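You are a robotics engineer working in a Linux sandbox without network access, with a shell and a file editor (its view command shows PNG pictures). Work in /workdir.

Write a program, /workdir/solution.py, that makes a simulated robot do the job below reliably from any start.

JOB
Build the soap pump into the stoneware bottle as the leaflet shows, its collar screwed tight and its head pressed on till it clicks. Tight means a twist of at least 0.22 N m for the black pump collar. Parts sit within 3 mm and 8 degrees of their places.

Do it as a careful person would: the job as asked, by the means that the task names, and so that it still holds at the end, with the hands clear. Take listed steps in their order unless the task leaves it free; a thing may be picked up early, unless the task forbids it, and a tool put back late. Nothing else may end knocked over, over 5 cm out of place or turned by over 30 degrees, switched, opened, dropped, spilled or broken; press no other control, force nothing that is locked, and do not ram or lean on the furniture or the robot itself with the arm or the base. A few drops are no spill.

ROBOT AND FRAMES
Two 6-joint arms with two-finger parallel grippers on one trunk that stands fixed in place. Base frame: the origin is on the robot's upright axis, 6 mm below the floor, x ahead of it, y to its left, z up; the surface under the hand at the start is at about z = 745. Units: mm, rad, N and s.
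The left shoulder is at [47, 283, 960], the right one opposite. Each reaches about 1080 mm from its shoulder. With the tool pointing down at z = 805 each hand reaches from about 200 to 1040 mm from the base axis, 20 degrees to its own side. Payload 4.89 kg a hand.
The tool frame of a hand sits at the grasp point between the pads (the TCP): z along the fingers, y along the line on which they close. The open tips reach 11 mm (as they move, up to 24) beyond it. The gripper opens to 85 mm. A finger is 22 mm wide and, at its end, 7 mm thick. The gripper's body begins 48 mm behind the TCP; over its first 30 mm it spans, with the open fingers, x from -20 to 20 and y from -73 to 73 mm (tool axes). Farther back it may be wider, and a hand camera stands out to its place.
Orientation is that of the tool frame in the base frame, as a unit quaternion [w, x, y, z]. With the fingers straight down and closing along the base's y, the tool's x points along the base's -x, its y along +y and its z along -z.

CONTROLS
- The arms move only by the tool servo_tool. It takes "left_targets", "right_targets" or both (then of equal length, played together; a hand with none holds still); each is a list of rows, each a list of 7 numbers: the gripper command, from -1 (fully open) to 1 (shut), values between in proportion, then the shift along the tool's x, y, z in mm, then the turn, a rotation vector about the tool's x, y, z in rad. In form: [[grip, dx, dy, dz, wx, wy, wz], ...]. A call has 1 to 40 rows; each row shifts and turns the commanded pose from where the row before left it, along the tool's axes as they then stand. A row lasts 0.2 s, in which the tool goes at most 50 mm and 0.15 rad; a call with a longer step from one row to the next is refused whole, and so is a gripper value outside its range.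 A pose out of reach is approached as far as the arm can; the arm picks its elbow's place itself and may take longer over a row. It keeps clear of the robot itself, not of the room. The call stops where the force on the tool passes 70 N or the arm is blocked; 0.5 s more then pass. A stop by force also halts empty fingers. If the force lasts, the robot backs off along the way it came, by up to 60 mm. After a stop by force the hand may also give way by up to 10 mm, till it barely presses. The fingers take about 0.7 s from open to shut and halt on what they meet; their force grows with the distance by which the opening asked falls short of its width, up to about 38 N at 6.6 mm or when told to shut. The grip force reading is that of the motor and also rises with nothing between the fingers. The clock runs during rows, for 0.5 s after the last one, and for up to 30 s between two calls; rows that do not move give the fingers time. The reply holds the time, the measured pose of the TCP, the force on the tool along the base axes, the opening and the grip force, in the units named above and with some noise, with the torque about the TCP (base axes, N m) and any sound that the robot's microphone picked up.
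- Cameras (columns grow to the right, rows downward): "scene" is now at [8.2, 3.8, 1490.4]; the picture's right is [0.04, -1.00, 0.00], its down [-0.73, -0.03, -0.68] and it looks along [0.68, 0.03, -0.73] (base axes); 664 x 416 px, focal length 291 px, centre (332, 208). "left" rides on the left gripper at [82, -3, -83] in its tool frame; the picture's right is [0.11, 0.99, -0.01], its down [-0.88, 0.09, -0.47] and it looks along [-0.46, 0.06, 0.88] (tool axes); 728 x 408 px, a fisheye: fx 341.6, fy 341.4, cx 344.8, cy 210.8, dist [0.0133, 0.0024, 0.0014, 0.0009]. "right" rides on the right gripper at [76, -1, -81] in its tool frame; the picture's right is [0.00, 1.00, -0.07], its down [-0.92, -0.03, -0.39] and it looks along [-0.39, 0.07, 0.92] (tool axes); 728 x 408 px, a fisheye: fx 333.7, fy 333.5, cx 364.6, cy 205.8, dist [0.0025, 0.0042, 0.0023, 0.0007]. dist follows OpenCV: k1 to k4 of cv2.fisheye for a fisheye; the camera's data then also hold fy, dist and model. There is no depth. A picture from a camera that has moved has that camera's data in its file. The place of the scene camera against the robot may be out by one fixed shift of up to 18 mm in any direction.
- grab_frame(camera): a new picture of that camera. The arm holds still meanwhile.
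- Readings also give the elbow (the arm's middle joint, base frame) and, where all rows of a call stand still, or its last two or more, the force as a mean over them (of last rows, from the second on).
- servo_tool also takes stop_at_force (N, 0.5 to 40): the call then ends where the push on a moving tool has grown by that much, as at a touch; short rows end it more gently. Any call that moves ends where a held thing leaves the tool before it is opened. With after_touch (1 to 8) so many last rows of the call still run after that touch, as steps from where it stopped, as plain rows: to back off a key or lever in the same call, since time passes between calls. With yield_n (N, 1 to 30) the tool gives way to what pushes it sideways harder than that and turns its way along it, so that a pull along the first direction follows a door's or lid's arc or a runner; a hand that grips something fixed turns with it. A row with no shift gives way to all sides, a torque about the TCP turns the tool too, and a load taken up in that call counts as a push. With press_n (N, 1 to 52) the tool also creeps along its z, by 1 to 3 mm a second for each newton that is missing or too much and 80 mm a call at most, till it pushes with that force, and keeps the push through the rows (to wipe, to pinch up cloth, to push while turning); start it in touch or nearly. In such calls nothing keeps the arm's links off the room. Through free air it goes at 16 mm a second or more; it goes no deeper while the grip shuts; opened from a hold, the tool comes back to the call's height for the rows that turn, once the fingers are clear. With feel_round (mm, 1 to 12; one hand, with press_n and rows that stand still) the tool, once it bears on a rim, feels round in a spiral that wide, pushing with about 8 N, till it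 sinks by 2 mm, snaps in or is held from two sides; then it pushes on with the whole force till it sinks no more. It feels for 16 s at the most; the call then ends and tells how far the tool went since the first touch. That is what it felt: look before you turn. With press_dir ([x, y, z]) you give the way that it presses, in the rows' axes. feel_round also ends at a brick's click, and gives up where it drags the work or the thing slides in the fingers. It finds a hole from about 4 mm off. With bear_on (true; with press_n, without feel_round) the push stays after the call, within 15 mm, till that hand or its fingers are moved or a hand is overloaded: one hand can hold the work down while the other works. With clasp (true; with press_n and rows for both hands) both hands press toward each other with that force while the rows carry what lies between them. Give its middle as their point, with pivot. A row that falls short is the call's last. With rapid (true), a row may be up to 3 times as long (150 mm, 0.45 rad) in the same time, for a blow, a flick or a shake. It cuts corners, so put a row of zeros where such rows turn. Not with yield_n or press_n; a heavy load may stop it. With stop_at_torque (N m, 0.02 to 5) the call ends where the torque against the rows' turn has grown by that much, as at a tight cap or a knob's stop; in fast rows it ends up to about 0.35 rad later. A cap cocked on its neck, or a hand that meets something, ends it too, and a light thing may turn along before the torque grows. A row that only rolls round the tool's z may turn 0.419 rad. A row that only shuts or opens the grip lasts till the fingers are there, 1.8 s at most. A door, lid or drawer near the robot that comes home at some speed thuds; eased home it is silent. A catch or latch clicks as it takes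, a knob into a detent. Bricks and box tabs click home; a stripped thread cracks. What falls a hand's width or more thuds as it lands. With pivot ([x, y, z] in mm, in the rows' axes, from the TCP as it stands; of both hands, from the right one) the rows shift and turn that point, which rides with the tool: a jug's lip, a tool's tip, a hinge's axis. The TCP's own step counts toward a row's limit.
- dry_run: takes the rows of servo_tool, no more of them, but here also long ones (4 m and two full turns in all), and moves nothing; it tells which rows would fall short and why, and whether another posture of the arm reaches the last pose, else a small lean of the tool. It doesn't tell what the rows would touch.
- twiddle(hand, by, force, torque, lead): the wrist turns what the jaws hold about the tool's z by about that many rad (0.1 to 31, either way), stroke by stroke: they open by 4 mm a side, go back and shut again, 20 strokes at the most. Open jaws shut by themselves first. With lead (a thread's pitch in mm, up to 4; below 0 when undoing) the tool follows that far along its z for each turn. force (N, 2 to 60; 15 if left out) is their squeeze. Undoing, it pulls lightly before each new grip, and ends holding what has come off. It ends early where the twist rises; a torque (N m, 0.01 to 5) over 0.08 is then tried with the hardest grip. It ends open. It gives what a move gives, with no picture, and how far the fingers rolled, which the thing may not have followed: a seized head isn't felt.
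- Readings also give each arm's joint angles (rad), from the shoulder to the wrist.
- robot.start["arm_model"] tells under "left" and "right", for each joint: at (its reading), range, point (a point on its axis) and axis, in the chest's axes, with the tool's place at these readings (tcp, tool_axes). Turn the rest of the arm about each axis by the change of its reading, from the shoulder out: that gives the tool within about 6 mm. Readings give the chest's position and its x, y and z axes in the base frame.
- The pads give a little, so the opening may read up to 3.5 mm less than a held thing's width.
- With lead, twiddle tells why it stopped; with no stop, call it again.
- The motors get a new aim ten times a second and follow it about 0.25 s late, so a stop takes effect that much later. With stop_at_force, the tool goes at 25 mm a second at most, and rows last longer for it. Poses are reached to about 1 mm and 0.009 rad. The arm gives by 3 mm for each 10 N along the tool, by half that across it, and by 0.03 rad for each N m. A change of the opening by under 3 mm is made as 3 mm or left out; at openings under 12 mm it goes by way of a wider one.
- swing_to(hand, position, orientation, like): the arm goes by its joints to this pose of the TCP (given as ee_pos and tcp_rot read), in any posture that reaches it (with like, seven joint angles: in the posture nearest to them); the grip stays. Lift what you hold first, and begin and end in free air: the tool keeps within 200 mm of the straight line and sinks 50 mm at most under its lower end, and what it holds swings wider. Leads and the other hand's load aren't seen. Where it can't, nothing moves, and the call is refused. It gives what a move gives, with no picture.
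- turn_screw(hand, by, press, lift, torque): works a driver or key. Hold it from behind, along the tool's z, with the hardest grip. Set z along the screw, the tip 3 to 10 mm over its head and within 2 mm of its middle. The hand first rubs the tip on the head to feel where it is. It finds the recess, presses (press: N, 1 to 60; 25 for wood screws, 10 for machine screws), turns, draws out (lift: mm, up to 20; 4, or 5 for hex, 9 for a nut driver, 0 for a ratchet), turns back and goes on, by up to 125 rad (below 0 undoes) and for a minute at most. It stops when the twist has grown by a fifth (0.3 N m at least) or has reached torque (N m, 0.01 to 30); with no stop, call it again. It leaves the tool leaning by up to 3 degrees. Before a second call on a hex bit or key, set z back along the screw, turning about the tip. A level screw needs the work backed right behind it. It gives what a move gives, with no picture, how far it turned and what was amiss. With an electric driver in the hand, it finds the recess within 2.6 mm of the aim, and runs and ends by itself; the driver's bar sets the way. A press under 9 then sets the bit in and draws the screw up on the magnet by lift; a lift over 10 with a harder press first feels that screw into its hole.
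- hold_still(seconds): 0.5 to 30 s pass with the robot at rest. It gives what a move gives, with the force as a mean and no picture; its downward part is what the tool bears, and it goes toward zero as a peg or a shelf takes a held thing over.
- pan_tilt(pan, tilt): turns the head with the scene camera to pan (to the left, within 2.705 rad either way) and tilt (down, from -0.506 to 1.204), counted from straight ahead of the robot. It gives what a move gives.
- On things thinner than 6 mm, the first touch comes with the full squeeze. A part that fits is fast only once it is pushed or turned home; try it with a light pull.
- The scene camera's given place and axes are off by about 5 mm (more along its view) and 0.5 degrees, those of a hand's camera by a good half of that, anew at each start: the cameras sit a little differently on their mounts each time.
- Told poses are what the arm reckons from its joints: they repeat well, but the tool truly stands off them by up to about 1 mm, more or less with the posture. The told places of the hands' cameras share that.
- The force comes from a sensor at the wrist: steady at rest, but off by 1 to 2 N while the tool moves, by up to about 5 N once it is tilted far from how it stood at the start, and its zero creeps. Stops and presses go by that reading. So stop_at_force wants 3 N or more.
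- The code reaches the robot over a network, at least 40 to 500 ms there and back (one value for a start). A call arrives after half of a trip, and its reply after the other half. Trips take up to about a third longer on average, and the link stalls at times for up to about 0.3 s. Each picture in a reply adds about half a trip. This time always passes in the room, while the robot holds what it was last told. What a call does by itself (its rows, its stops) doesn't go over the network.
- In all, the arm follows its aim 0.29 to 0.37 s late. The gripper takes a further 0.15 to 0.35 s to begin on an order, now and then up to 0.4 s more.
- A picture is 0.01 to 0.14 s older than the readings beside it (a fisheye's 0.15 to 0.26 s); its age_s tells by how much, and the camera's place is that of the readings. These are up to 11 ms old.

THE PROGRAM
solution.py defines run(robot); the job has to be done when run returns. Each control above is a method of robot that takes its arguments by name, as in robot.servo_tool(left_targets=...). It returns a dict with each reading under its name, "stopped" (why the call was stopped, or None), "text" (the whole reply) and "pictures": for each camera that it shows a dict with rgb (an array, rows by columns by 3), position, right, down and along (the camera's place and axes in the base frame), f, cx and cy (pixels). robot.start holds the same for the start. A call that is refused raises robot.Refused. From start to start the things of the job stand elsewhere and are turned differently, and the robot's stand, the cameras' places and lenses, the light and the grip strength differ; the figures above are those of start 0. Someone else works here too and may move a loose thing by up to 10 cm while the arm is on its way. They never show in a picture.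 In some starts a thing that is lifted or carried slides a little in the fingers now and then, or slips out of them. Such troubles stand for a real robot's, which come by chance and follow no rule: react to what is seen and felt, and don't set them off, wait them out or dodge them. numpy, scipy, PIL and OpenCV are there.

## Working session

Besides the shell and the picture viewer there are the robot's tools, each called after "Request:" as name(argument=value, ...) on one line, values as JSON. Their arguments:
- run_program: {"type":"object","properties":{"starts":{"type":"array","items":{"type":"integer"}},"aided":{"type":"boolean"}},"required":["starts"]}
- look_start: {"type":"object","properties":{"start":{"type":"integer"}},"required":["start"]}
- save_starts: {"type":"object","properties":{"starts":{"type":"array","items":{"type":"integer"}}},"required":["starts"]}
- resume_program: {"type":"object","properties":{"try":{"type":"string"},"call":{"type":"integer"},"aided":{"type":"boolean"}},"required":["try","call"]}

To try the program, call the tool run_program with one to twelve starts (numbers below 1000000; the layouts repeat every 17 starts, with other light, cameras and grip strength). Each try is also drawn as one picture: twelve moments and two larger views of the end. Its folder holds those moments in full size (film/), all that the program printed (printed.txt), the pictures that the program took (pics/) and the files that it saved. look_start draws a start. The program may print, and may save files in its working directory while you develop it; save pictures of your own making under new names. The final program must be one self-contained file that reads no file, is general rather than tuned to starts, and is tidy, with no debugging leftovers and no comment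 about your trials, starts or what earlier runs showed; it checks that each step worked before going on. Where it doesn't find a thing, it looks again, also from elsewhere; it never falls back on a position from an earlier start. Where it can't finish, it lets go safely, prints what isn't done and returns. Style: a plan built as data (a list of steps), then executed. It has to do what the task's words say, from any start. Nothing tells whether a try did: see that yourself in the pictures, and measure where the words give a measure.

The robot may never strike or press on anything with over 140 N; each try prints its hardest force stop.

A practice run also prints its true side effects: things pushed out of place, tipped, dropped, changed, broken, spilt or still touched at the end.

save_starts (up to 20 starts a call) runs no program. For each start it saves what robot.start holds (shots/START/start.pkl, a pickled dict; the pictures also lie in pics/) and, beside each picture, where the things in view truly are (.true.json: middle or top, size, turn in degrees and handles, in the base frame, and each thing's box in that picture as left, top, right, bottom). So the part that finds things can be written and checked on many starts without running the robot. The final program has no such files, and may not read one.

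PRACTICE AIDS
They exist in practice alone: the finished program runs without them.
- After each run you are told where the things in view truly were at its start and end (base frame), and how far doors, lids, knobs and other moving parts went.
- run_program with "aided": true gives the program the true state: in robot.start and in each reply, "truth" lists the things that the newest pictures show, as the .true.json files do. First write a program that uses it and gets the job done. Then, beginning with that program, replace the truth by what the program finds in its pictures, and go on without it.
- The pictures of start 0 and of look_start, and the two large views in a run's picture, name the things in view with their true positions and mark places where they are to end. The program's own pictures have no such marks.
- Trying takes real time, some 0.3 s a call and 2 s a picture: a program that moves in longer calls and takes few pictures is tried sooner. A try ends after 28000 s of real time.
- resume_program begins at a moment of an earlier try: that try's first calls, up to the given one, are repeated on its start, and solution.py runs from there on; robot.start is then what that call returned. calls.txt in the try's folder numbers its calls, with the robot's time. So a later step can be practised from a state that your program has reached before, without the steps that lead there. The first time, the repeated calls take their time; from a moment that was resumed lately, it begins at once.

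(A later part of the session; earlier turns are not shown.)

View /workdir/dev/m.png

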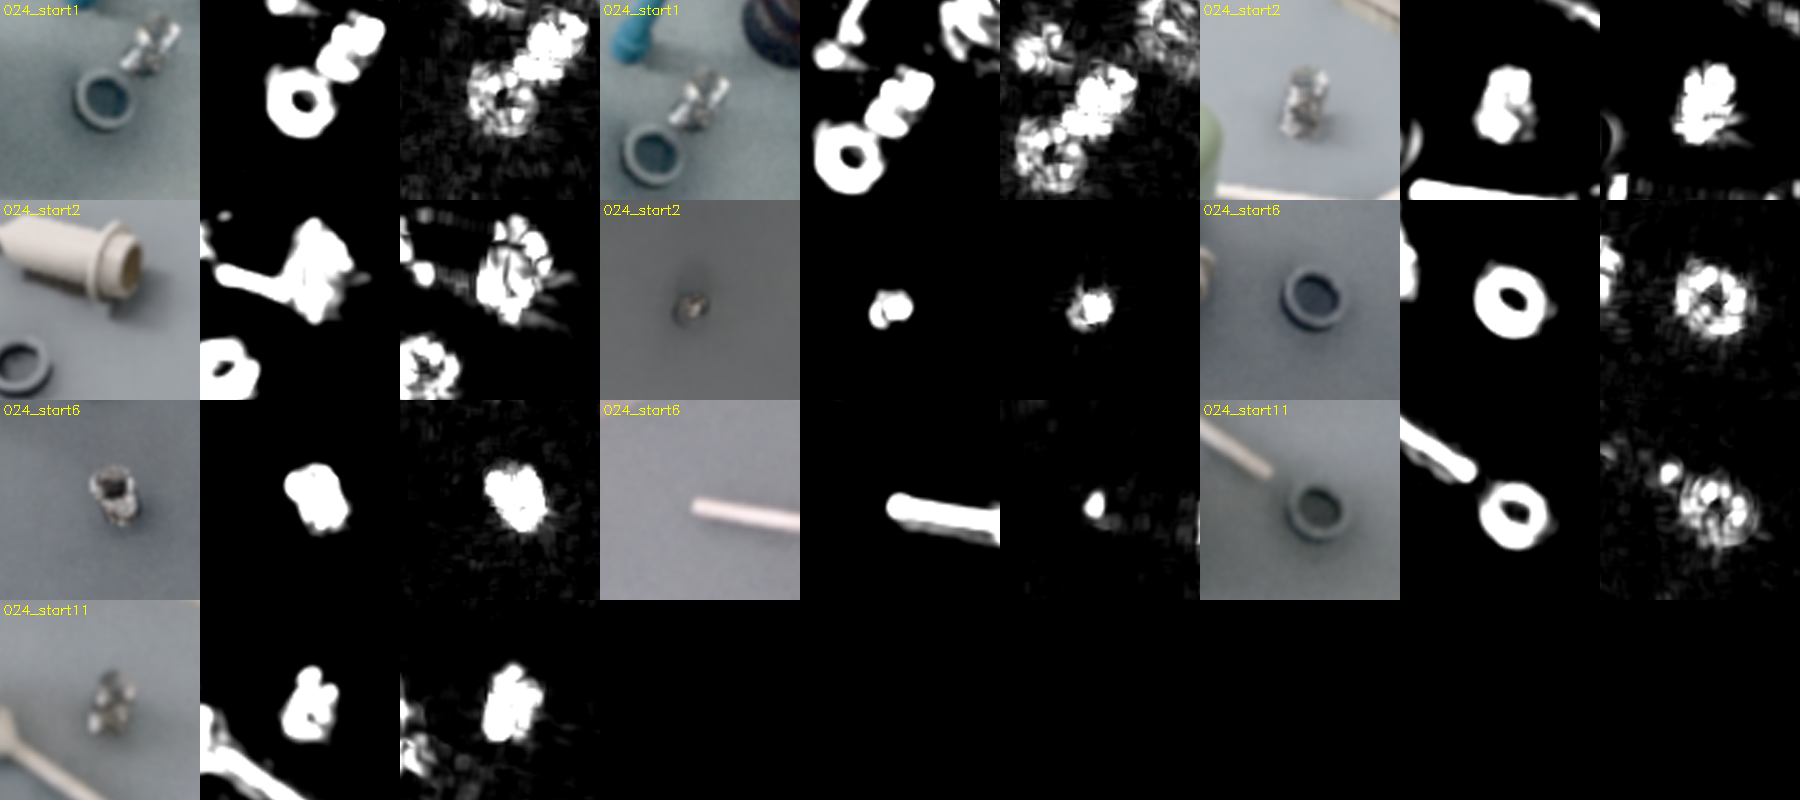

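```bash
cd /workdir && ls && ls src dev && cat src/a_geometry.py src/b_shapes.py
```

```text
dev
old
pics
runs
shots
solution.py
src
start0
dev:
ba.py
core.py
data.py
exp1.py
geo.py
lib0.py
m.png
m2.png
main1.py
main2.py
main3.py
main4.py
main5.py
main6.py
mont.py
refine.py
sc0.png
sc1.png
sc2.png
sheet.py
showlog.py
t1.py
t10.py
t11.py
t2.py
t3.py
t4.py
t5.py
t6.py
t7.py
t8.py
t9.py

src:
a_geometry.py
b_shapes.py
c_sight.py
d_arm.py
e_room.py
f_find.py
"""Build the soap pump into the stoneware bottle, as its leaflet shows.

Units are mm, rad and N, and places are in the base frame unless said otherwise.
"""
from dataclasses import dataclass, replace
from functools import cached_property, lru_cache
from itertools import product

import cv2
import numpy as np
from numpy.lib.stride_tricks import sliding_window_view
from scipy.spatial.transform import Rotation

# ---------------------------------------------------------------- geometry

X, Y, Z = np.eye(3)
DEG = np.pi / 180


def norm(v):
    return np.linalg.norm(v, axis=-1)


def dot(a, b):
    return (a * b).sum(-1)


def unit(v):
    v = np.asarray(v, float)
    return v / np.maximum(norm(v), 1e-12)[..., None]


def turn(vector):
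    """The rotation matrix of a rotation vector."""
    return cv2.Rodrigues(np.asarray(vector, float))[0]


def turn_vector(matrix):
    return Rotation.from_matrix(matrix).as_rotvec()


def angle_between(a, b):
    return np.arctan2(norm(np.cross(a, b)), np.dot(a, b))


def turn_onto(a, b):
    """The least rotation that takes direction a to direction b."""
    return turn(unit(np.cross(a, b)) * angle_between(a, b))


def wrap(angle):
    return (angle + np.pi) % (2 * np.pi) - np.pi


def azimuth(v):
    return np.arctan2(v[1], v[0])


def heading(angle):
    return np.stack([np.cos(angle), np.sin(angle), np.zeros_like(angle)], -1)


def axes_from(z, x):
    """Axes with the given z, and with their x as near to the given one as it can be."""
    z = unit(z)
    y = np.cross(z, x)
    if norm(y) < 1e-6:
        y = np.cross(z, np.eye(3)[np.argmin(abs(z))])
    y = unit(y)
    return np.column_stack([np.cross(y, z), y, z])


def lattice(*axes):
    """All points with these coordinates, as a list."""
    return np.stack(np.meshgrid(*axes, indexing='ij'), -1).reshape(-1, len(axes)).astype(float)


def span(reach, step):
    count = int(reach / step)
    return np.arange(-count, count + 1) * step


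class Pose:
    """A place p with axes R (as columns)."""

    def __init__(self, p=(0, 0, 0), R=np.eye(3)):
        self.p, self.R = np.array(p, float), np.array(R, float)
        self.x, self.y, self.z = self.R.T

    def __matmul__(self, other):
        return Pose(self.outward(other.p), self.R @ other.R)

    def inverse(self):
        return Pose(-self.p @ self.R, self.R.T)

    def outward(self, points):
        return np.asarray(points) @ self.R.T + self.p

    def inward(self, points):
        return (np.asarray(points) - self.p) @ self.R

    def shifted(self, by):
        return Pose(self.p + by, self.R)

    def nudged(self, change):
        """Shifted by change[:3] and turned by change[3:], both in its own axes."""
        return self @ Pose(change[:3], turn(change[3:]))


@dataclass
class Block:
    """A box whose upright edges are rounded; with the full radius it is a cylinder."""
    pose: Pose
    half: tuple
    radius: float = 0.0

    def distance(self, points):
        q = abs(self.pose.inward(points)) - self.half
        a, b, up = q[..., 0] + self.radius, q[..., 1] + self.radius, q[..., 2]
        side = np.hypot(a.clip(0), b.clip(0)) + np.maximum(a, b).clip(max=0) - self.radius
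        return np.hypot(side.clip(0), up.clip(0)) + np.maximum(side, up).clip(max=0)


def box(pose, low, high):
    return Block(pose @ Pose(np.add(low, high) / 2), np.subtract(high, low) / 2)


def cylinder(pose, low, high, radius):
    return Block(pose @ Pose(Z * (low + high) / 2), (radius, radius, (high - low) / 2), radius)


# ---------------------------------------------------------------- shapes

class Mesh:
    """A surface of quads. Each loft is a closed run of rings: up the outside, down the inside."""

    def __init__(self, *lofts):
        self.lofts = lofts
        edges, faces = [], []
        for a in lofts:
            b, d = np.roll(a, -1, 1), np.roll(a, -1, 0)
            c = np.roll(b, -1, 0)
            normal, middle = unit(np.cross(c - a, d - b).round(6)), (a + b + c + d) / 4
            faces += [np.stack(corners, 2).reshape(-1, 3, 3) for corners in ((a, b, c), (a, c, d))]
            for end, axis in ((b, 0), (d, 1)):
                beside = np.roll(normal, 1, axis)
                convex = (dot(middle - (a + end) / 2, beside) < -1e-6) & (norm(normal) > 0.5)
                edges.append(np.stack([a, end, normal, beside], 2)[convex & (norm(end - a) > 1e-6)])
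        self.starts, self.ends, self.left, self.right = np.vstack(edges).transpose(1, 0, 2)
        self.sharp = dot(self.left, self.right) < np.cos(50 * DEG)
        faces = np.vstack(faces)
        self.faces = faces[norm(np.cross(faces[:, 1] - faces[:, 0], faces[:, 2] - faces[:, 0])) > 1e-6]
        self.middle = (self.starts.min(0) + self.starts.max(0)) / 2
        self.radius = norm(self.starts - self.middle).max()

    def edges_from(self, eye, spacing):
        """Points spread over the edges that face the eye: where they are, the way of their edge,
        the way out of the body, and whether they lie on its outline."""
        facing = [dot(eye - self.starts, side) > 0 for side in (self.left, self.right)]
        outline = facing[0] != facing[1]
        chosen = np.flatnonzero(outline | facing[0] & self.sharp)
        lengths = norm(unit(self.starts[chosen] - eye) - unit(self.ends[chosen] - eye))
        marks = np.cumsum([0, *lengths])
        place = np.interp(np.arange(spacing / 2, marks[-1], spacing), marks, np.arange(len(marks)))
        i = chosen[place.astype(int)]
        along = self.ends[i] - self.starts[i]
        return self.starts[i] + along * (place % 1)[:, None], unit(along), self.left[i] + self.right[i], outline[i]

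    def hides(self, eye, points, slack=1.5):
        """Which points lie behind the body, by more than the slack, as seen from the eye."""
        rays, hidden = points - eye, np.zeros(len(points), bool)
        near = norm(np.cross(unit(rays), self.middle - eye)) < self.radius
        if near.any():
            corners = (self.faces - eye).astype(np.float32)
            duals = np.cross(np.roll(corners, -1, 1), np.roll(corners, -2, 1))
            volumes = dot(duals[:, 0], corners[:, 0])
            duals = duals[volumes < -1] / volumes[volumes < -1, None, None]
            rays = (rays - slack * unit(rays))[near].T.astype(np.float32)
            a, b, c = (duals[:, k] @ rays for k in range(3))
            hidden[near] = ((a >= 0) & (b >= 0) & (c >= 0) & (a + b + c > 1)).any(0)
        return hidden


def circle(count):
    return heading((np.arange(count) + 0.5) * 2 * np.pi / count)


def turned_loft(profile, count=32):
    """Rings of (height, radius), or squares of (height, half width, radius of the corners)."""
    ring = circle(count)
    return np.array([ring * p[-1] + np.sign(ring) * (p[1] - p[-1]) + Z * p[0] for p in profile])


def box_loft(low, high):
    cube = np.sign(turned_loft(((-1, 0), (-1, 1), (1, 1), (1, 0)), 4))
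    return np.add(low, (cube + 1) / 2 * np.subtract(high, low))


def tube_loft(path, radius):
    path = np.array(path, float)
    rings = [p + radius * circle(12) @ axes_from(way, Y).T for p, way in zip(path, np.gradient(path, axis=0))]
    return np.array([0 * rings[0] + path[0], *rings, 0 * rings[0] + path[-1]])


# A part's frame sits in the middle of its foot, with z up its axis as it is built in, and x
# toward its label or nozzle. The board's sits in the middle of its top, with x toward the leaflet.
# Sizes are nominal: their common scale is measured on the board.

BOARD_HALF, BOARD_THICKNESS = np.array([150.0, 320.0]), 9.0
PEGS = ((-85, 190, 5.5, 14), (10, 200, 9.8, 56), (10, 110, 5, 10), (10, -110, 12.8, 8), (-85, -200, 4.7, 12.3))
NOZZLE, NOZZLE_RADIUS = ((13, 0, 18.7), (37.5, 0, 18), (47, 0, 12.8)), 3.4
LABEL = ((28.75, -16, 30), (28.95, 16, 72.5))
PROFILES = {      # up the outside, then down the inside
    'bottle': (((0, 26.8, 10.5), (2.4, 28.8, 12.5), (110, 28.8, 12.5), (112.9, 28.2, 12.8), (116.8, 17.8),
                (121, 17.8), (124, 18.3), (136.7, 18.3), (137.8, 17.6)),
               ((137.8, 14.4), (136.8, 13.4), (110, 13.4), (110, 0), (0, 0))),
    'seal': (((0, 13.2), (7, 13.2), (7, 18), (9.8, 18)), ((9.8, 11.5), (0, 11.7))),
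    'chamber': (((0, 3.1), (71.6, 3.1), (82, 11.1), (124, 11.1), (124, 17), (127, 17), (127, 12.4), (135, 12.4)),
                ((135, 9.3), (95, 9), (95, 0), (0, 0))),
    'ball': (tuple((5.5 - 5.5 * np.cos(a), 5.5 * np.sin(a)) for a in np.linspace(0, np.pi, 15)), ()),
    'spring': (((0, 8.2), (28, 8.2)), ((28, 0), (0, 0))),
    'piston': (((0, 8.3), (13, 8.3), (13, 5.3), (57.5, 5.3)), ((57.5, 2.7), (13, 2.7), (13, 0), (0, 0))),
    'collar': (((0, 22.1), (20, 22.1), (21, 21.1), (21, 16), (29.2, 16), (30.2, 14.7)),
               ((30.2, 6.2), (20, 6.2), (20, 19.5), (0, 19.5))),
    'sleeve': (((0, 9.9), (0.6, 10.5), (15.8, 10.5)), ((15.8, 6.05), (0, 6.05))),
    'head': (((0, 8.5), (14.9, 8.5), (14.9, 14.7), (22.4, 14.7), (24, 13.8)), ((24, 0), (14, 0), (14, 5.6), (0, 5.6))),
}


class Shape:
    """A part's form at its true size: as a mesh to see it, as blocks and points to keep clear."""

    def __init__(self, name, scale):
        outside, inside = ([np.array(p, float) * scale for p in run] for run in PROFILES[name])
        lofts = [turned_loft(outside + inside)]
        self.height = outside[-1][0]
        self.blocks = [Block(Pose(Z * (a[0] + b[0]) / 2), (wide[1], wide[1], (b[0] - a[0]) / 2), wide[-1])
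                       for a, b in zip(outside, outside[1:]) if b[0] > a[0]
                       for wide in [a if a[1] > b[1] else b]]
        if name == 'ball':
            self.blocks = [cylinder(Pose(), 0, self.height, self.height / 2)]
        if name == 'head':
            lofts.append(tube_loft(NOZZLE, NOZZLE_RADIUS) * scale)
            self.blocks.append(box(Pose(), lofts[1].min((0, 1)), lofts[1].max((0, 1))))
        if name == 'bottle':
            lofts.append(box_loft(*LABEL) * scale)
        rings = turned_loft(outside, 16)
        runs = [np.linspace(a, b, int((b - a)[0, 2] / 10) + 2) for a, b in zip(rings, rings[1:])]
        self.points = np.unique(np.vstack([run.reshape(-1, 3) for run in runs + lofts[1:]]), axis=0)
        self.mesh = Mesh(*lofts)


@dataclass(frozen=True)
class Part:
    """How a part looks, how it is held and where it goes. Heights are nominal."""
    tint: str
    rests: tuple             # the tilts (degrees) at which it can lie on a flat top, likeliest first
    bulk: float              # how far up it its bulk is
    grip: float = 0          # how far up it the fingers take it
    width: float = 0         # its width there
    depth: float = 0         # how far the finger tips reach past that place
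    onto: str = None         # the part with whose top it is lined up
    seat: float = 0          # its foot's height over the bottle's, once it is home
    caught: float = 0        # its foot's height below which it can be let go
    push: float = 0          # the force with which it is set in
    lean: float = 0          # how far (degrees) the hand may lean from its axis for that


PARTS = {
    'bottle': Part('green', (0,), 60),
    'seal': Part('red', (0, 180), 6, 8.4, 36, 4, 'bottle', 130.8, 137.3, 5, 5),
    'chamber': Part('white', (83.6,), 114, 125.5, 34, 5, 'seal', 16.6, 50, 10, 50),
    'ball': Part('steel', (0,), 5.5, 5.5, 11, 3, 'chamber', 96.2, 151.5, 4, 15),
    'spring': Part('steel', (0, 90), 14, 23, 16.4, 5, 'chamber', 102.5, 143, 5, 50),
    'piston': Part('blue', (0, 94), 24, 48, 10.6, 9, 'chamber', 130.5, 134, 12, 50),
    'collar': Part('black', (0, 180, 90), 14, 14, 44.6, 7, 'piston', 125.4, 136.5, 12, 50),
    'sleeve': Part('yellow', (0, 90), 8, 11, 21, 5, 'piston', 155.4, 162, 8, 50),
    'head': Part('black', (0, 180, 67, -67), 17, 19, 29.6, 6, 'piston', 172.4, 181, 15, 50),
}
```

```bash
cd /workdir && cat src/c_sight.py
```

```text
# ---------------------------------------------------------------- pictures, and fitting shapes to them

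def blur(image, sigma):
    return cv2.GaussianBlur(image, (0, 0), sigma)


def sample(image, pixels):
    """The image's values at these (column, row) places; zero outside of it."""
    flat = np.asarray(pixels, np.float32).reshape(1, -1, 2)
    values = [cv2.remap(image, flat[:, i:i + 32000], None, cv2.INTER_LINEAR)[0]
              for i in range(0, flat.shape[1], 32000)]
    return np.concatenate(values or [[]]).reshape(np.shape(pixels)[:-1] + image.shape[2:])


def ramp(value, low, high):
    return np.clip((value - low) / (high - low), 0, 1)


@dataclass(eq=False)
class Body:
    """A mesh at a place. A fit may shift and turn it (base axes) and resize it by about its give."""
    mesh: Mesh
    pose: Pose
    give: tuple = (0,) * 7
    tint: str = None
    size: float = 1.0

    @property
    def middle(self):
        return self.pose.outward(self.mesh.middle * self.size)

    def hides(self, eye, points):
        return self.mesh.hides(self.pose.inward(eye) / self.size, self.pose.inward(points) / self.size)

    def nudge(self, change):
        middle, rotation = self.middle, turn(change[3:6])
        self.pose = Pose(middle + change[:3] + rotation @ (self.pose.p - middle), rotation @ self.pose.R)
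        self.size *= 1 + change[6]


class Camera:
    """Where a camera sits on what carries it."""
    give = (4, 4, 4, 0.3 * DEG, 0.3 * DEG, 0.3 * DEG, 0)

    def __init__(self, carrier, picture):
        axes = np.column_stack([picture[k] for k in ('right', 'down', 'along')])
        self.mount = carrier.inverse() @ Pose(picture['position'], Rotation.from_matrix(axes).as_matrix())

    def nudge(self, change):
        self.mount = self.mount.nudged(change[:6])


class View:
    """A picture, with the place that it was taken from and the bodies that may block it."""
    give = (0.5, 0.5, 0.5, 0, 0, 0, 0)

    def __init__(self, picture, camera, carrier, blockers=()):
        self.camera, self.carrier, self.blockers = camera, carrier, list(blockers)
        self.focal = np.array([picture['f'], picture.get('fy', picture['f'])])
        self.centre = np.array([picture['cx'], picture['cy']])
        self.bulge = [*picture['dist'][::-1], 1] if picture.get('model') == 'fisheye' else None
        self.rgb = blur(np.asarray(picture['rgb'], np.float32), 0.7)
        self.grey = np.median(self.rgb[::8, ::8], (0, 1)) + 1
        self.tints = {}

    @property
    def pose(self):
        return self.carrier @ self.camera.mount

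    def nudge(self, change):
        self.carrier = self.carrier.shifted(change[:3])

    def project(self, points):
        v = self.pose.inward(points)
        if self.bulge is None:
            return self.centre + self.focal * v[..., :2] / v[..., 2:].clip(1)
        off = norm(v[..., :2]).clip(1e-9)
        angle = np.arctan2(off, v[..., 2])
        return self.centre + self.focal * v[..., :2] * (angle * np.polyval(self.bulge, angle.clip(0, 1.3) ** 2) / off)[..., None]

    def frames(self, pixels):
        inside = (pixels > 3) & (pixels < np.array(self.rgb.shape[1::-1]) - 4)
        return inside.all(-1) & (norm((pixels - self.centre) / self.focal) < (1.0 if self.bulge else 9))

    def shows(self, points, bodies=()):
        """Which points are in the picture and not hidden by the hands or these bodies."""
        seen, eye = self.frames(self.project(points)), self.pose.p
        for body in [*self.blockers, *bodies]:
            seen[seen] = ~body.hides(eye, points[seen])
        return seen

    def pixel_size(self, point):
        return norm(point - self.pose.p) / self.focal[0]

    def balance(self, points):
        """Take the colour of these points as plain grey."""
        seen = points[self.shows(points)]
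        if len(seen) > 20:
            self.grey = np.median(sample(self.rgb, self.project(seen)), 0) + 1
            self.tints.clear()

    @cached_property
    def grain(self):
        """For each pixel, its edge's direction (as cosine and sine of twice the angle) times its clarity."""
        gx, gy = (cv2.Sobel(self.rgb, -1, *way, scale=1 / 8) for way in ((1, 0), (0, 1)))
        xx, xy, yy = (blur((a * b).mean(2), 0.8) for a, b in ((gx, gx), (gx, gy), (gy, gy)))
        return np.dstack([xx - yy, 2 * xy]) / (xx + yy + faint_slope(self.rgb) ** 2)[..., None]

    def tint(self, name):
        """For each pixel, from 0 to 1, how much it looks like a thing of this tint."""
        if name not in self.tints:
            self.tints[name] = tint_of(name, self.rgb / self.grey).astype(np.float32)
        return self.tints[name]


def surroundings(light, width):
    return cv2.medianBlur((light * 70).clip(0, 255).astype(np.uint8), width).astype(np.float32) / 70


def tint_of(name, rgb):
    """The colours are given as multiples of the board's."""
    light = rgb.mean(2)
    if name == 'black':
        return ramp(light, 0.65, 0.4)
    if name == 'dark':
        return ramp(np.log(light + 0.05), 0.3, -1.0)
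    if name == 'white':
        return ramp(light / surroundings(light, 81).clip(0.7, 1.4), 1.05, 1.4)
    if name == 'steel':
        ground = surroundings(light, 11)
        return ramp(blur(abs(light - ground) / (ground + 0.3), 1.5), 0.03, 0.1)
    red, green, blue = np.log(rgb + 0.12).transpose(2, 0, 1)
    if name == 'red':
        return ramp(red - green, 0.3, 0.6)
    if name == 'yellow':
        return ramp(np.minimum(red, green) - blue, 0.35, 0.7)
    if name == 'blue':
        return ramp(blue - red, 0.25, 0.55)
    return ramp(np.minimum(green - red + 0.02, green - blue), 0.02, 0.08)


def faint_slope(rgb):
    """The change of colour per pixel that only just counts as an edge."""
    return 1.5 + 0.025 * rgb.mean(-1)


class Trace:
    """Points on the edges of a body that a view should show."""

    def __init__(self, view, body, others=(), spacing=2.0):
        eye = body.pose.inward(view.pose.p) / body.size
        points, along, out, outline = body.mesh.edges_from(eye, spacing / view.focal[0])
        along, out = along @ body.pose.R.T, out @ body.pose.R.T
        places = body.pose.outward(points * body.size)
        own = ~body.hides(view.pose.p, places)
        seen = own.copy()
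        seen[own] = view.shows(places[own], [b for b in others if b is not body])
        self.view, self.body, self.share = view, body, seen.sum() / max(1, own.sum())
        self.points, self.outline, places = points[seen], outline[seen], places[seen]
        self.pixels = view.project(places)
        self.tangents = unit(view.project(places + 0.1 * along[seen]) - self.pixels)
        normals = self.tangents[:, ::-1] * (1, -1)
        self.normals = normals * np.sign(dot(normals, view.project(places + 0.1 * out[seen]) - self.pixels))[:, None]

    def places(self):
        return self.body.pose.outward(self.points * self.body.size)

    def score_map(self, reach):
        """How well the picture agrees, summed over the points, for each shift in whole pixels."""
        def windows(image, pixels):
            pad = [(reach + 8,) * 2] * 2 + [(0, 0)] * (image.ndim - 2)
            u, v = np.rint(pixels).astype(int).T + 8
            return sliding_window_view(np.pad(image, pad), (2 * reach + 1,) * 2, (0, 1))[v, u]

        nx, ny = self.normals.T.astype(np.float32)
        scores = np.einsum('nkij,kn->ij', windows(self.view.grain, self.pixels), np.array([nx * nx - ny * ny, 2 * nx * ny]))
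        if self.body.tint:
            pixels, normals = self.pixels[self.outline], self.normals[self.outline]
            inner, outer = (windows(self.view.tint(self.body.tint), pixels + k * normals).sum(0) for k in (-2, 2))
            scores = (scores + inner - outer) / 2
        return scores

    def edges(self, spread):
        """For each point: how many pixels outward the picture's edge lies, and how sure that is."""
        pixels = self.view.project(self.places())
        steps = span(2.5 * spread + 2, 0.5)
        line = pixels[:, None] + steps[:, None] * self.normals[:, None]
        colours = sum(sample(self.view.rgb, line + k * self.tangents[:, None]) for k in (-1, 0, 1)) / 3
        slope = norm(np.gradient(colours, 0.5, axis=1)) / np.sqrt(3)
        before, here, after = slope[:, :-2], slope[:, 1:-1], slope[:, 2:]
        offsets = steps[1:-1] + 0.25 * (after - before) / (2 * here - before - after).clip(1e-6)
        weights = (here > before) * (here >= after) * here ** 2 / (here ** 2 + (2 * faint_slope(colours[:, 1:-1])) ** 2)
        weights *= here / slope.max(1, keepdims=True).clip(1e-6)
        if self.body.tint:
            inner, outer = (sample(self.view.tint(self.body.tint), line[:, 1:-1] + k * self.normals[:, None]) for k in (-2, 2))
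            weights *= np.where(self.outline[:, None], (0.15 + inner - 0.6 * outer).clip(0.05, 1), 0.6)
        weights *= np.exp(-0.5 * (offsets.clip(-99, 99) / spread) ** 2)
        total = weights.sum(1)
        return dot(weights, offsets) / total.clip(1e-9), total / (total + 0.15)


def match(body, views, shifts, others=()):
    """For each shift of the body, from about 0 to 1, how well the views show it there."""
    total, count = np.zeros(len(shifts)), 0.0
    for view in views:
        spacing = max(1.5, body.mesh.radius / view.pixel_size(body.middle) / 20)
        trace = Trace(view, body, others, spacing)
        if trace.share > 0.15:
            moves = view.project(body.middle + shifts) - view.project(body.middle)
            reach = min(int(abs(moves).max()) + 2, 60)
            total += sample(trace.score_map(reach), moves + reach) * trace.share / len(trace.points)
            count += trace.share
    return total / max(count, 0.4)


def fit(sightings, others=(), spreads=(3, 2, 1.3, 0.9), loose=()):
    """Move the bodies till their edges lie on those in the pictures. The sightings are pairs of a
    view and a body; loose views and cameras move too. Returns how well each body is borne out."""
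    sightings = list(sightings)
    things = list(dict.fromkeys([body for _, body in sightings] + list(loose)))
    slot = {thing: slice(7 * i, 7 * i + 7) for i, thing in enumerate(things)}
    give = np.concatenate([thing.give for thing in things])
    moved = np.zeros(len(give))
    for spread in spreads:
        traces = [Trace(view, body, [*others, *(b for v, b in sightings if v is view)],
                        max(1.5, body.mesh.radius / view.pixel_size(body.middle) / 40)) for view, body in sightings]
        traces = [trace for trace in traces if len(trace.points)]
        for _ in range(3):
            stiffness, pull = np.eye(len(give)), -moved
            support = {body: [] for _, body in sightings}
            for trace in traces:
                view, body, places = trace.view, trace.body, trace.places()
                offsets, weights = trace.edges(spread)
                support[body] += list(weights)
                way = np.stack([dot(view.project(places + a / 2) - view.project(places - a / 2), trace.normals)
                                for a in (X, Y, Z)], 1)
                rows = np.zeros((len(places), len(give)))
                rows[:, slot[body]] = np.c_[way, np.cross(places - body.middle, way), dot(places - body.pose.p, way)]
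                if view in slot:
                    rows[:, slot[view]][:, :3] = -way
                if view.camera in slot:
                    eye = view.pose
                    rows[:, slot[view.camera]][:, :6] = -np.c_[way @ eye.R, np.cross(places - eye.p, way) @ eye.R]
                rows *= give
                stiffness = stiffness + (rows.T * weights) @ rows
                pull = pull + (rows.T * weights) @ offsets
            step = np.linalg.solve(stiffness, pull)
            moved += step
            for thing in things:
                thing.nudge((step * give)[slot[thing]])
    return {body: np.sum(weights) / max(len(weights), 25) for body, weights in support.items()}
```

```bash
cd /workdir && cat src/d_arm.py src/e_room.py
```

```text
# ---------------------------------------------------------------- the arms

FULL_OPENING = 85.0
PAD_HALF_WIDTH = 11.0


class Trouble(Exception):
    """A step did not work out."""


def tip_reach(opening):
    """How far the finger tips stand beyond the TCP: they swing on links of 57 mm."""
    return np.sqrt(57.2 ** 2 - (opening / 2 - 6.2) ** 2) - 32.6


def hand_boxes(opening):
    """Boxes (low corner, high corner) in the tool frame that hold the gripper and its camera."""
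    tip, y = tip_reach(opening), opening / 2
    finger = np.array([
        [(-PAD_HALF_WIDTH, y, tip - 38), (PAD_HALF_WIDTH, y + 7.5, tip)],
        [(-8, y + 7.5, tip - 38), (8, y + 13.5, tip - 6)],
        [(-19.5, y - 1, tip - 55), (19.5, y + 16, tip - 37)],
        [(-15, y + 16, tip - 62), (15, y + 34, tip - 42)],
        [(-20, min(y - 1, 30), -96), (20, 66 + opening / 12, tip - 55)]])
    mirrored = np.sort(finger * (1, -1, 1), axis=1)
    body = np.array([
        [(-20, -36, -100), (20, 36, -47)],
        [(-56, -19, -122), (-28, 19, -82)],
        [(36, -18, -128), (101, 18, -82)]])
    return np.vstack([finger, mirrored, body])


def box_points(box, spacing):
    """Points on the faces of a box."""
    counts = np.ceil((box[1] - box[0]) / spacing).astype(int) + 1
    grid = np.stack(np.meshgrid(*[np.linspace(0, 1, n) for n in counts]), -1).reshape(-1, 3)
    return box[0] + grid[((grid == 0) | (grid == 1)).any(1)] * (box[1] - box[0])


def hand_points(opening):
    return np.vstack([box_points(box, 6 if box[0, 2] > -30 else 14) for box in hand_boxes(opening)])


class Arm:
    """One arm: its readings, its reach and its moves."""

    def __init__(self, robot, side):
        self.robot, self.side = robot, side
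        start = robot.start
        chest = Pose(start['chest position'], np.transpose(start['chest axes']))
        model = start['arm_model'][side]
        base, shoulder, _, elbow, wrist1, wrist2, _ = chest.outward(model['point'])
        across, flange_axis = chest.R @ model['axis'][1], chest.R @ model['axis'][6]
        tcp = chest.outward(model['tcp'])
        self.base = base
        self.offsets = [(q - base) @ across for q in (shoulder, elbow, wrist2)]
        self.upper = norm(np.cross(elbow - shoulder, across))
        self.fore = norm(np.cross(wrist1 - elbow, across))
        self.wrist = norm(np.cross(tcp - wrist2, flange_axis))
        self.tool = abs((tcp - wrist2) @ flange_axis)
        self.roll_limit = model['range'][6][1] - 0.1
        self.read(start)
        self.asked_opening = min(self.opening, FULL_OPENING)
        self.load = np.zeros((0, 3))      # points of what it holds, in the tool frame

    def read(self, reply):
        w, x, y, z = reply[self.side + '_tcp_rot']
        self.pose = Pose(reply[self.side + '_ee_pos'], Rotation.from_quat([x, y, z, w]).as_matrix())
        self.opening = reply[self.side + '_width']
        self.force = np.array(reply[self.side + '_ft_force'])
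        self.torque = np.array(reply[self.side + '_wrist_torque'])
        return reply

    # -- reach

    def wrist_axes(self, p, z):
        """For the TCP at p with the fingers along z: the elbow's axis, the middle wrist joint's."""
        out = p - self.tool * z - self.base
        swing = azimuth(out) - np.arcsin(np.clip(self.offsets[2] / norm(out[:2]), -1, 1))
        across = heading(swing + np.pi / 2)
        return across, unit(np.cross(z, across))

    def roll(self, pose):
        """How far the last joint is turned from its middle at this pose."""
        _, ahead = self.wrist_axes(pose.p, pose.z)
        return np.arctan2(ahead @ pose.y, -ahead @ pose.x)

    def rolled(self, p, z, roll):
        _, ahead = self.wrist_axes(p, z)
        return Pose(p, axes_from(z, -ahead) @ turn(Z * roll))

    def links(self, pose):
        """Spheres (x, y, z, radius) that hold the arm at this pose; None if it can't get there."""
        across, ahead = self.wrist_axes(pose.p, pose.z)
        wrist3 = pose.p - self.tool * pose.z
        wrist2 = wrist3 - self.wrist * ahead
        span = wrist2 - self.offsets[2] * across - self.base
        length = norm(span)
        if not 220 < length < self.upper + self.fore - 8 or abs(across @ pose.z) > 0.88:
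            return None
        bend = np.arccos((self.upper ** 2 + length ** 2 - self.fore ** 2) / (2 * self.upper * length))
        elbow = self.base + turn(-bend * across) @ span * self.upper / length
        inner, outer = self.offsets[0] * across, self.offsets[1] * across
        wrist1 = self.base + span + outer
        capsules = [(pose.p - 125 * pose.z, wrist3 - 25 * pose.z, 41),
                    (wrist3, wrist2 - 25 * ahead, 47),
                    (wrist2, wrist1 - 25 * unit(inner), 48),
                    (wrist1, elbow + outer, 50),
                    (elbow + outer, elbow + inner, 72),
                    (elbow + inner, self.base + inner, 65)]
        return np.array([(*c, r) for a, b, r in capsules
                         for c in np.linspace(a, b, int(norm(b - a) / (0.7 * r)) + 2)])

    def reaches(self, pose):
        return self.links(pose) is not None and abs(self.roll(pose)) < self.roll_limit

    def between(self, a, b, step, turn_step):
        """Poses from a (left out) to b that keep the last joint within its range."""
        roll_a, roll_b = self.roll(a), self.roll(b)
        lean = unit(np.cross(a.z, b.z)) * angle_between(a.z, b.z)
        count = max(1, int(np.ceil(norm(b.p - a.p) / step)))
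        while True:
            poses = [self.rolled(a.p + t * (b.p - a.p), turn(t * lean) @ a.z, roll_a + t * (roll_b - roll_a))
                     for t in np.linspace(0, 1, count + 1)]
            most = max(norm(turn_vector(u.R.T @ v.R)) for u, v in zip(poses, poses[1:]))
            if most <= turn_step:
                return poses[1:]
            count = int(count * most / turn_step) + 1

    # -- moves

    def servo(self, steps, **options):
        grip = 1 - 2 * self.asked_opening / FULL_OPENING
        rows = [[float(v) for v in (grip, *step)] for step in steps]
        return self.read(self.robot.servo_tool(**{self.side + '_targets': rows}, **options))

    def follow(self, waypoints, step=35.0, turn_step=0.14, **options):
        """Go through the waypoints. Returns whether the arm got there without a stop."""
        poses = [self.pose]
        for waypoint in waypoints:
            poses += self.between(poses[-1], waypoint, step, turn_step)
        changes = [a.inverse() @ b for a, b in zip(poses, poses[1:])]
        steps = [(*c.p, *turn_vector(c.R)) for c in changes]
        return not any(self.servo(steps[i:i + 40], **options)['stopped'] for i in range(0, len(steps), 40))

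    def feel(self, goal, force=4.0, step=1.5):
        """Go slowly toward the goal until a touch. Returns whether the arm got there."""
        return self.follow([goal], step=step, stop_at_force=force)

    def set_jaws(self, opening):
        self.asked_opening = float(np.clip(opening, 0, FULL_OPENING))
        self.servo(np.zeros((2, 6)))


# ---------------------------------------------------------------- the room, and ways through it

FAR = 40.0            # gaps wider than this aren't told apart
TRAVEL_GAP = 24.0


class Room:
    """What is known of the things on the table, and where an arm can go among them."""

    def __init__(self, arms, board):
        self.arms, self.board, self.scale = arms, board.pose, board.size
        self.half = BOARD_HALF * self.scale
        self.table_z = self.board.p[2] - BOARD_THICKNESS * self.scale
        self.shapes = {name: Shape(name, self.scale) for name in PARTS}
        self.poses = {}           # the parts that stand or lie somewhere, by name
        leaflet = self.board @ Pose([self.half[0] + 10, 0, -BOARD_THICKNESS], turn(Y * 18 * DEG))
        leaflet_room = (0, -320, 0), (150, 320, 290)
        pegs = [(self.board @ Pose([x, y, 0]), radius, height) for x, y, radius, height in np.array(PEGS) * self.scale]
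        self.furniture = [box(Pose(), (200, -900, 0), (1500, 900, self.table_z)),
                          box(self.board, (*-self.half, -20), (*self.half, 0)), box(leaflet, *leaflet_room),
                          *(cylinder(foot, 0, height, radius) for foot, radius, height in pegs)]
        self.fixtures = [Body(Mesh(box_loft(*leaflet_room)), leaflet),
                         *(Body(Mesh(turned_loft(((0, 0), (0, radius), (height, radius), (height, 0)), 16)), foot)
                           for foot, radius, height in pegs)]
        self.ball_stand = pegs[0][0].shifted(Z * 12.5 * self.scale)

    def other(self, arm):
        return self.arms[arm is self.arms[0]]

    def ground(self, points):
        """The places on the board or the table that lie under these points."""
        on_board = (abs(self.board.inward(points)[..., :2]) < self.half).all(-1)
        return points * (1, 1, 0) + np.where(on_board, self.board.p[2], self.table_z)[..., None] * Z

    def body(self, name, pose=None):
        return Body(self.shapes[name].mesh, pose or self.poses[name], tint=PARTS[name].tint)

    def bodies(self, without=()):
        return self.fixtures + [self.body(name) for name in self.poses if name not in without]

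    def blocks(self, without=()):
        return self.furniture + [Block(pose @ block.pose, block.half, block.radius)
                                 for name, pose in self.poses.items() if name not in without
                                 for block in self.shapes[name].blocks]

    def gauge(self, arm, opening, without=(), load=None, other_pose=None):
        """A function that gives the gaps between the arm at a pose and each obstacle."""
        blocks = self.blocks(without)
        points = np.vstack([hand_points(opening), arm.load if load is None else load])
        spread = norm(points + 50 * Z).max()
        other = self.other(arm)
        other_pose = other_pose or other.pose
        other_links = other.links(other_pose)
        blocks += [Block(other_pose @ Pose(box.mean(0)), (box[1] - box[0]) / 2 + 5)
                   for box in hand_boxes(other.opening)]
        blocks.append(cylinder(other_pose, -300, -95, 48))

        def gaps(pose):
            least = np.full(len(blocks) + 1, FAR)
            links = arm.links(pose)
            if links is None or abs(arm.roll(pose)) > arm.roll_limit + 0.02:
                return least - np.inf
            if other_links is not None:
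                apart = norm(links[:, None, :3] - other_links[:, :3]) - links[:, 3:] - other_links[:, 3]
                least[-1] = min(FAR, apart.min() - 15)
            hand = pose.outward(points)
            centres = np.vstack([links[:, :3], pose.p - 50 * pose.z])
            for i, block in enumerate(blocks):
                away = block.distance(centres)
                least[i] = min(FAR, (away[:-1] - links[:, 3]).min())
                if away[-1] - spread < least[i]:
                    least[i] = min(least[i], block.distance(hand).min())
            return least
        return gaps

    def route(self, arm, goal, without=()):
        """Waypoints to the goal that keep clear: straight if possible, else over the top."""
        gaps = self.gauge(arm, arm.opening, without)
        start = arm.pose
        at_start, at_goal = gaps(start).clip(-10), gaps(goal)
        if at_goal.min() < 1:
            return None

        def clear(pose, widening):
            wanted = np.minimum(at_start + widening * norm(pose.p - start.p),
                                at_goal + widening * norm(pose.p - goal.p))
            return (gaps(pose) >= wanted.clip(max=TRAVEL_GAP) - 1).all()

        routes = [[goal]]
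        for rise, back in product((0, 50, 110, 180, 260), (0, 70, 160)):
            level = min(max(start.p[2], goal.p[2]) + rise, self.table_z + 440)
            routes.append([Pose([*(end.p - back * unit(end.p - arm.base))[:2], max(level, end.p[2])], end.R)
                           for end in (start, goal)] + [goal])
        for widening, waypoints in product((0.25, 0.06, 0), routes):
            if all(clear(pose, widening) for a, b in zip([start] + waypoints, waypoints)
                   for pose in arm.between(a, b, 15, 0.15)):
                return waypoints
        return None

    def travel(self, arm, goal, without=()):
        waypoints = self.route(arm, goal, without)
        if waypoints is None:
            raise Trouble(f'no free way for the {arm.side} arm')
        arrived = arm.follow(waypoints, step=25 if len(arm.load) else 40)
        return arrived and norm(arm.pose.p - goal.p) < 6
```

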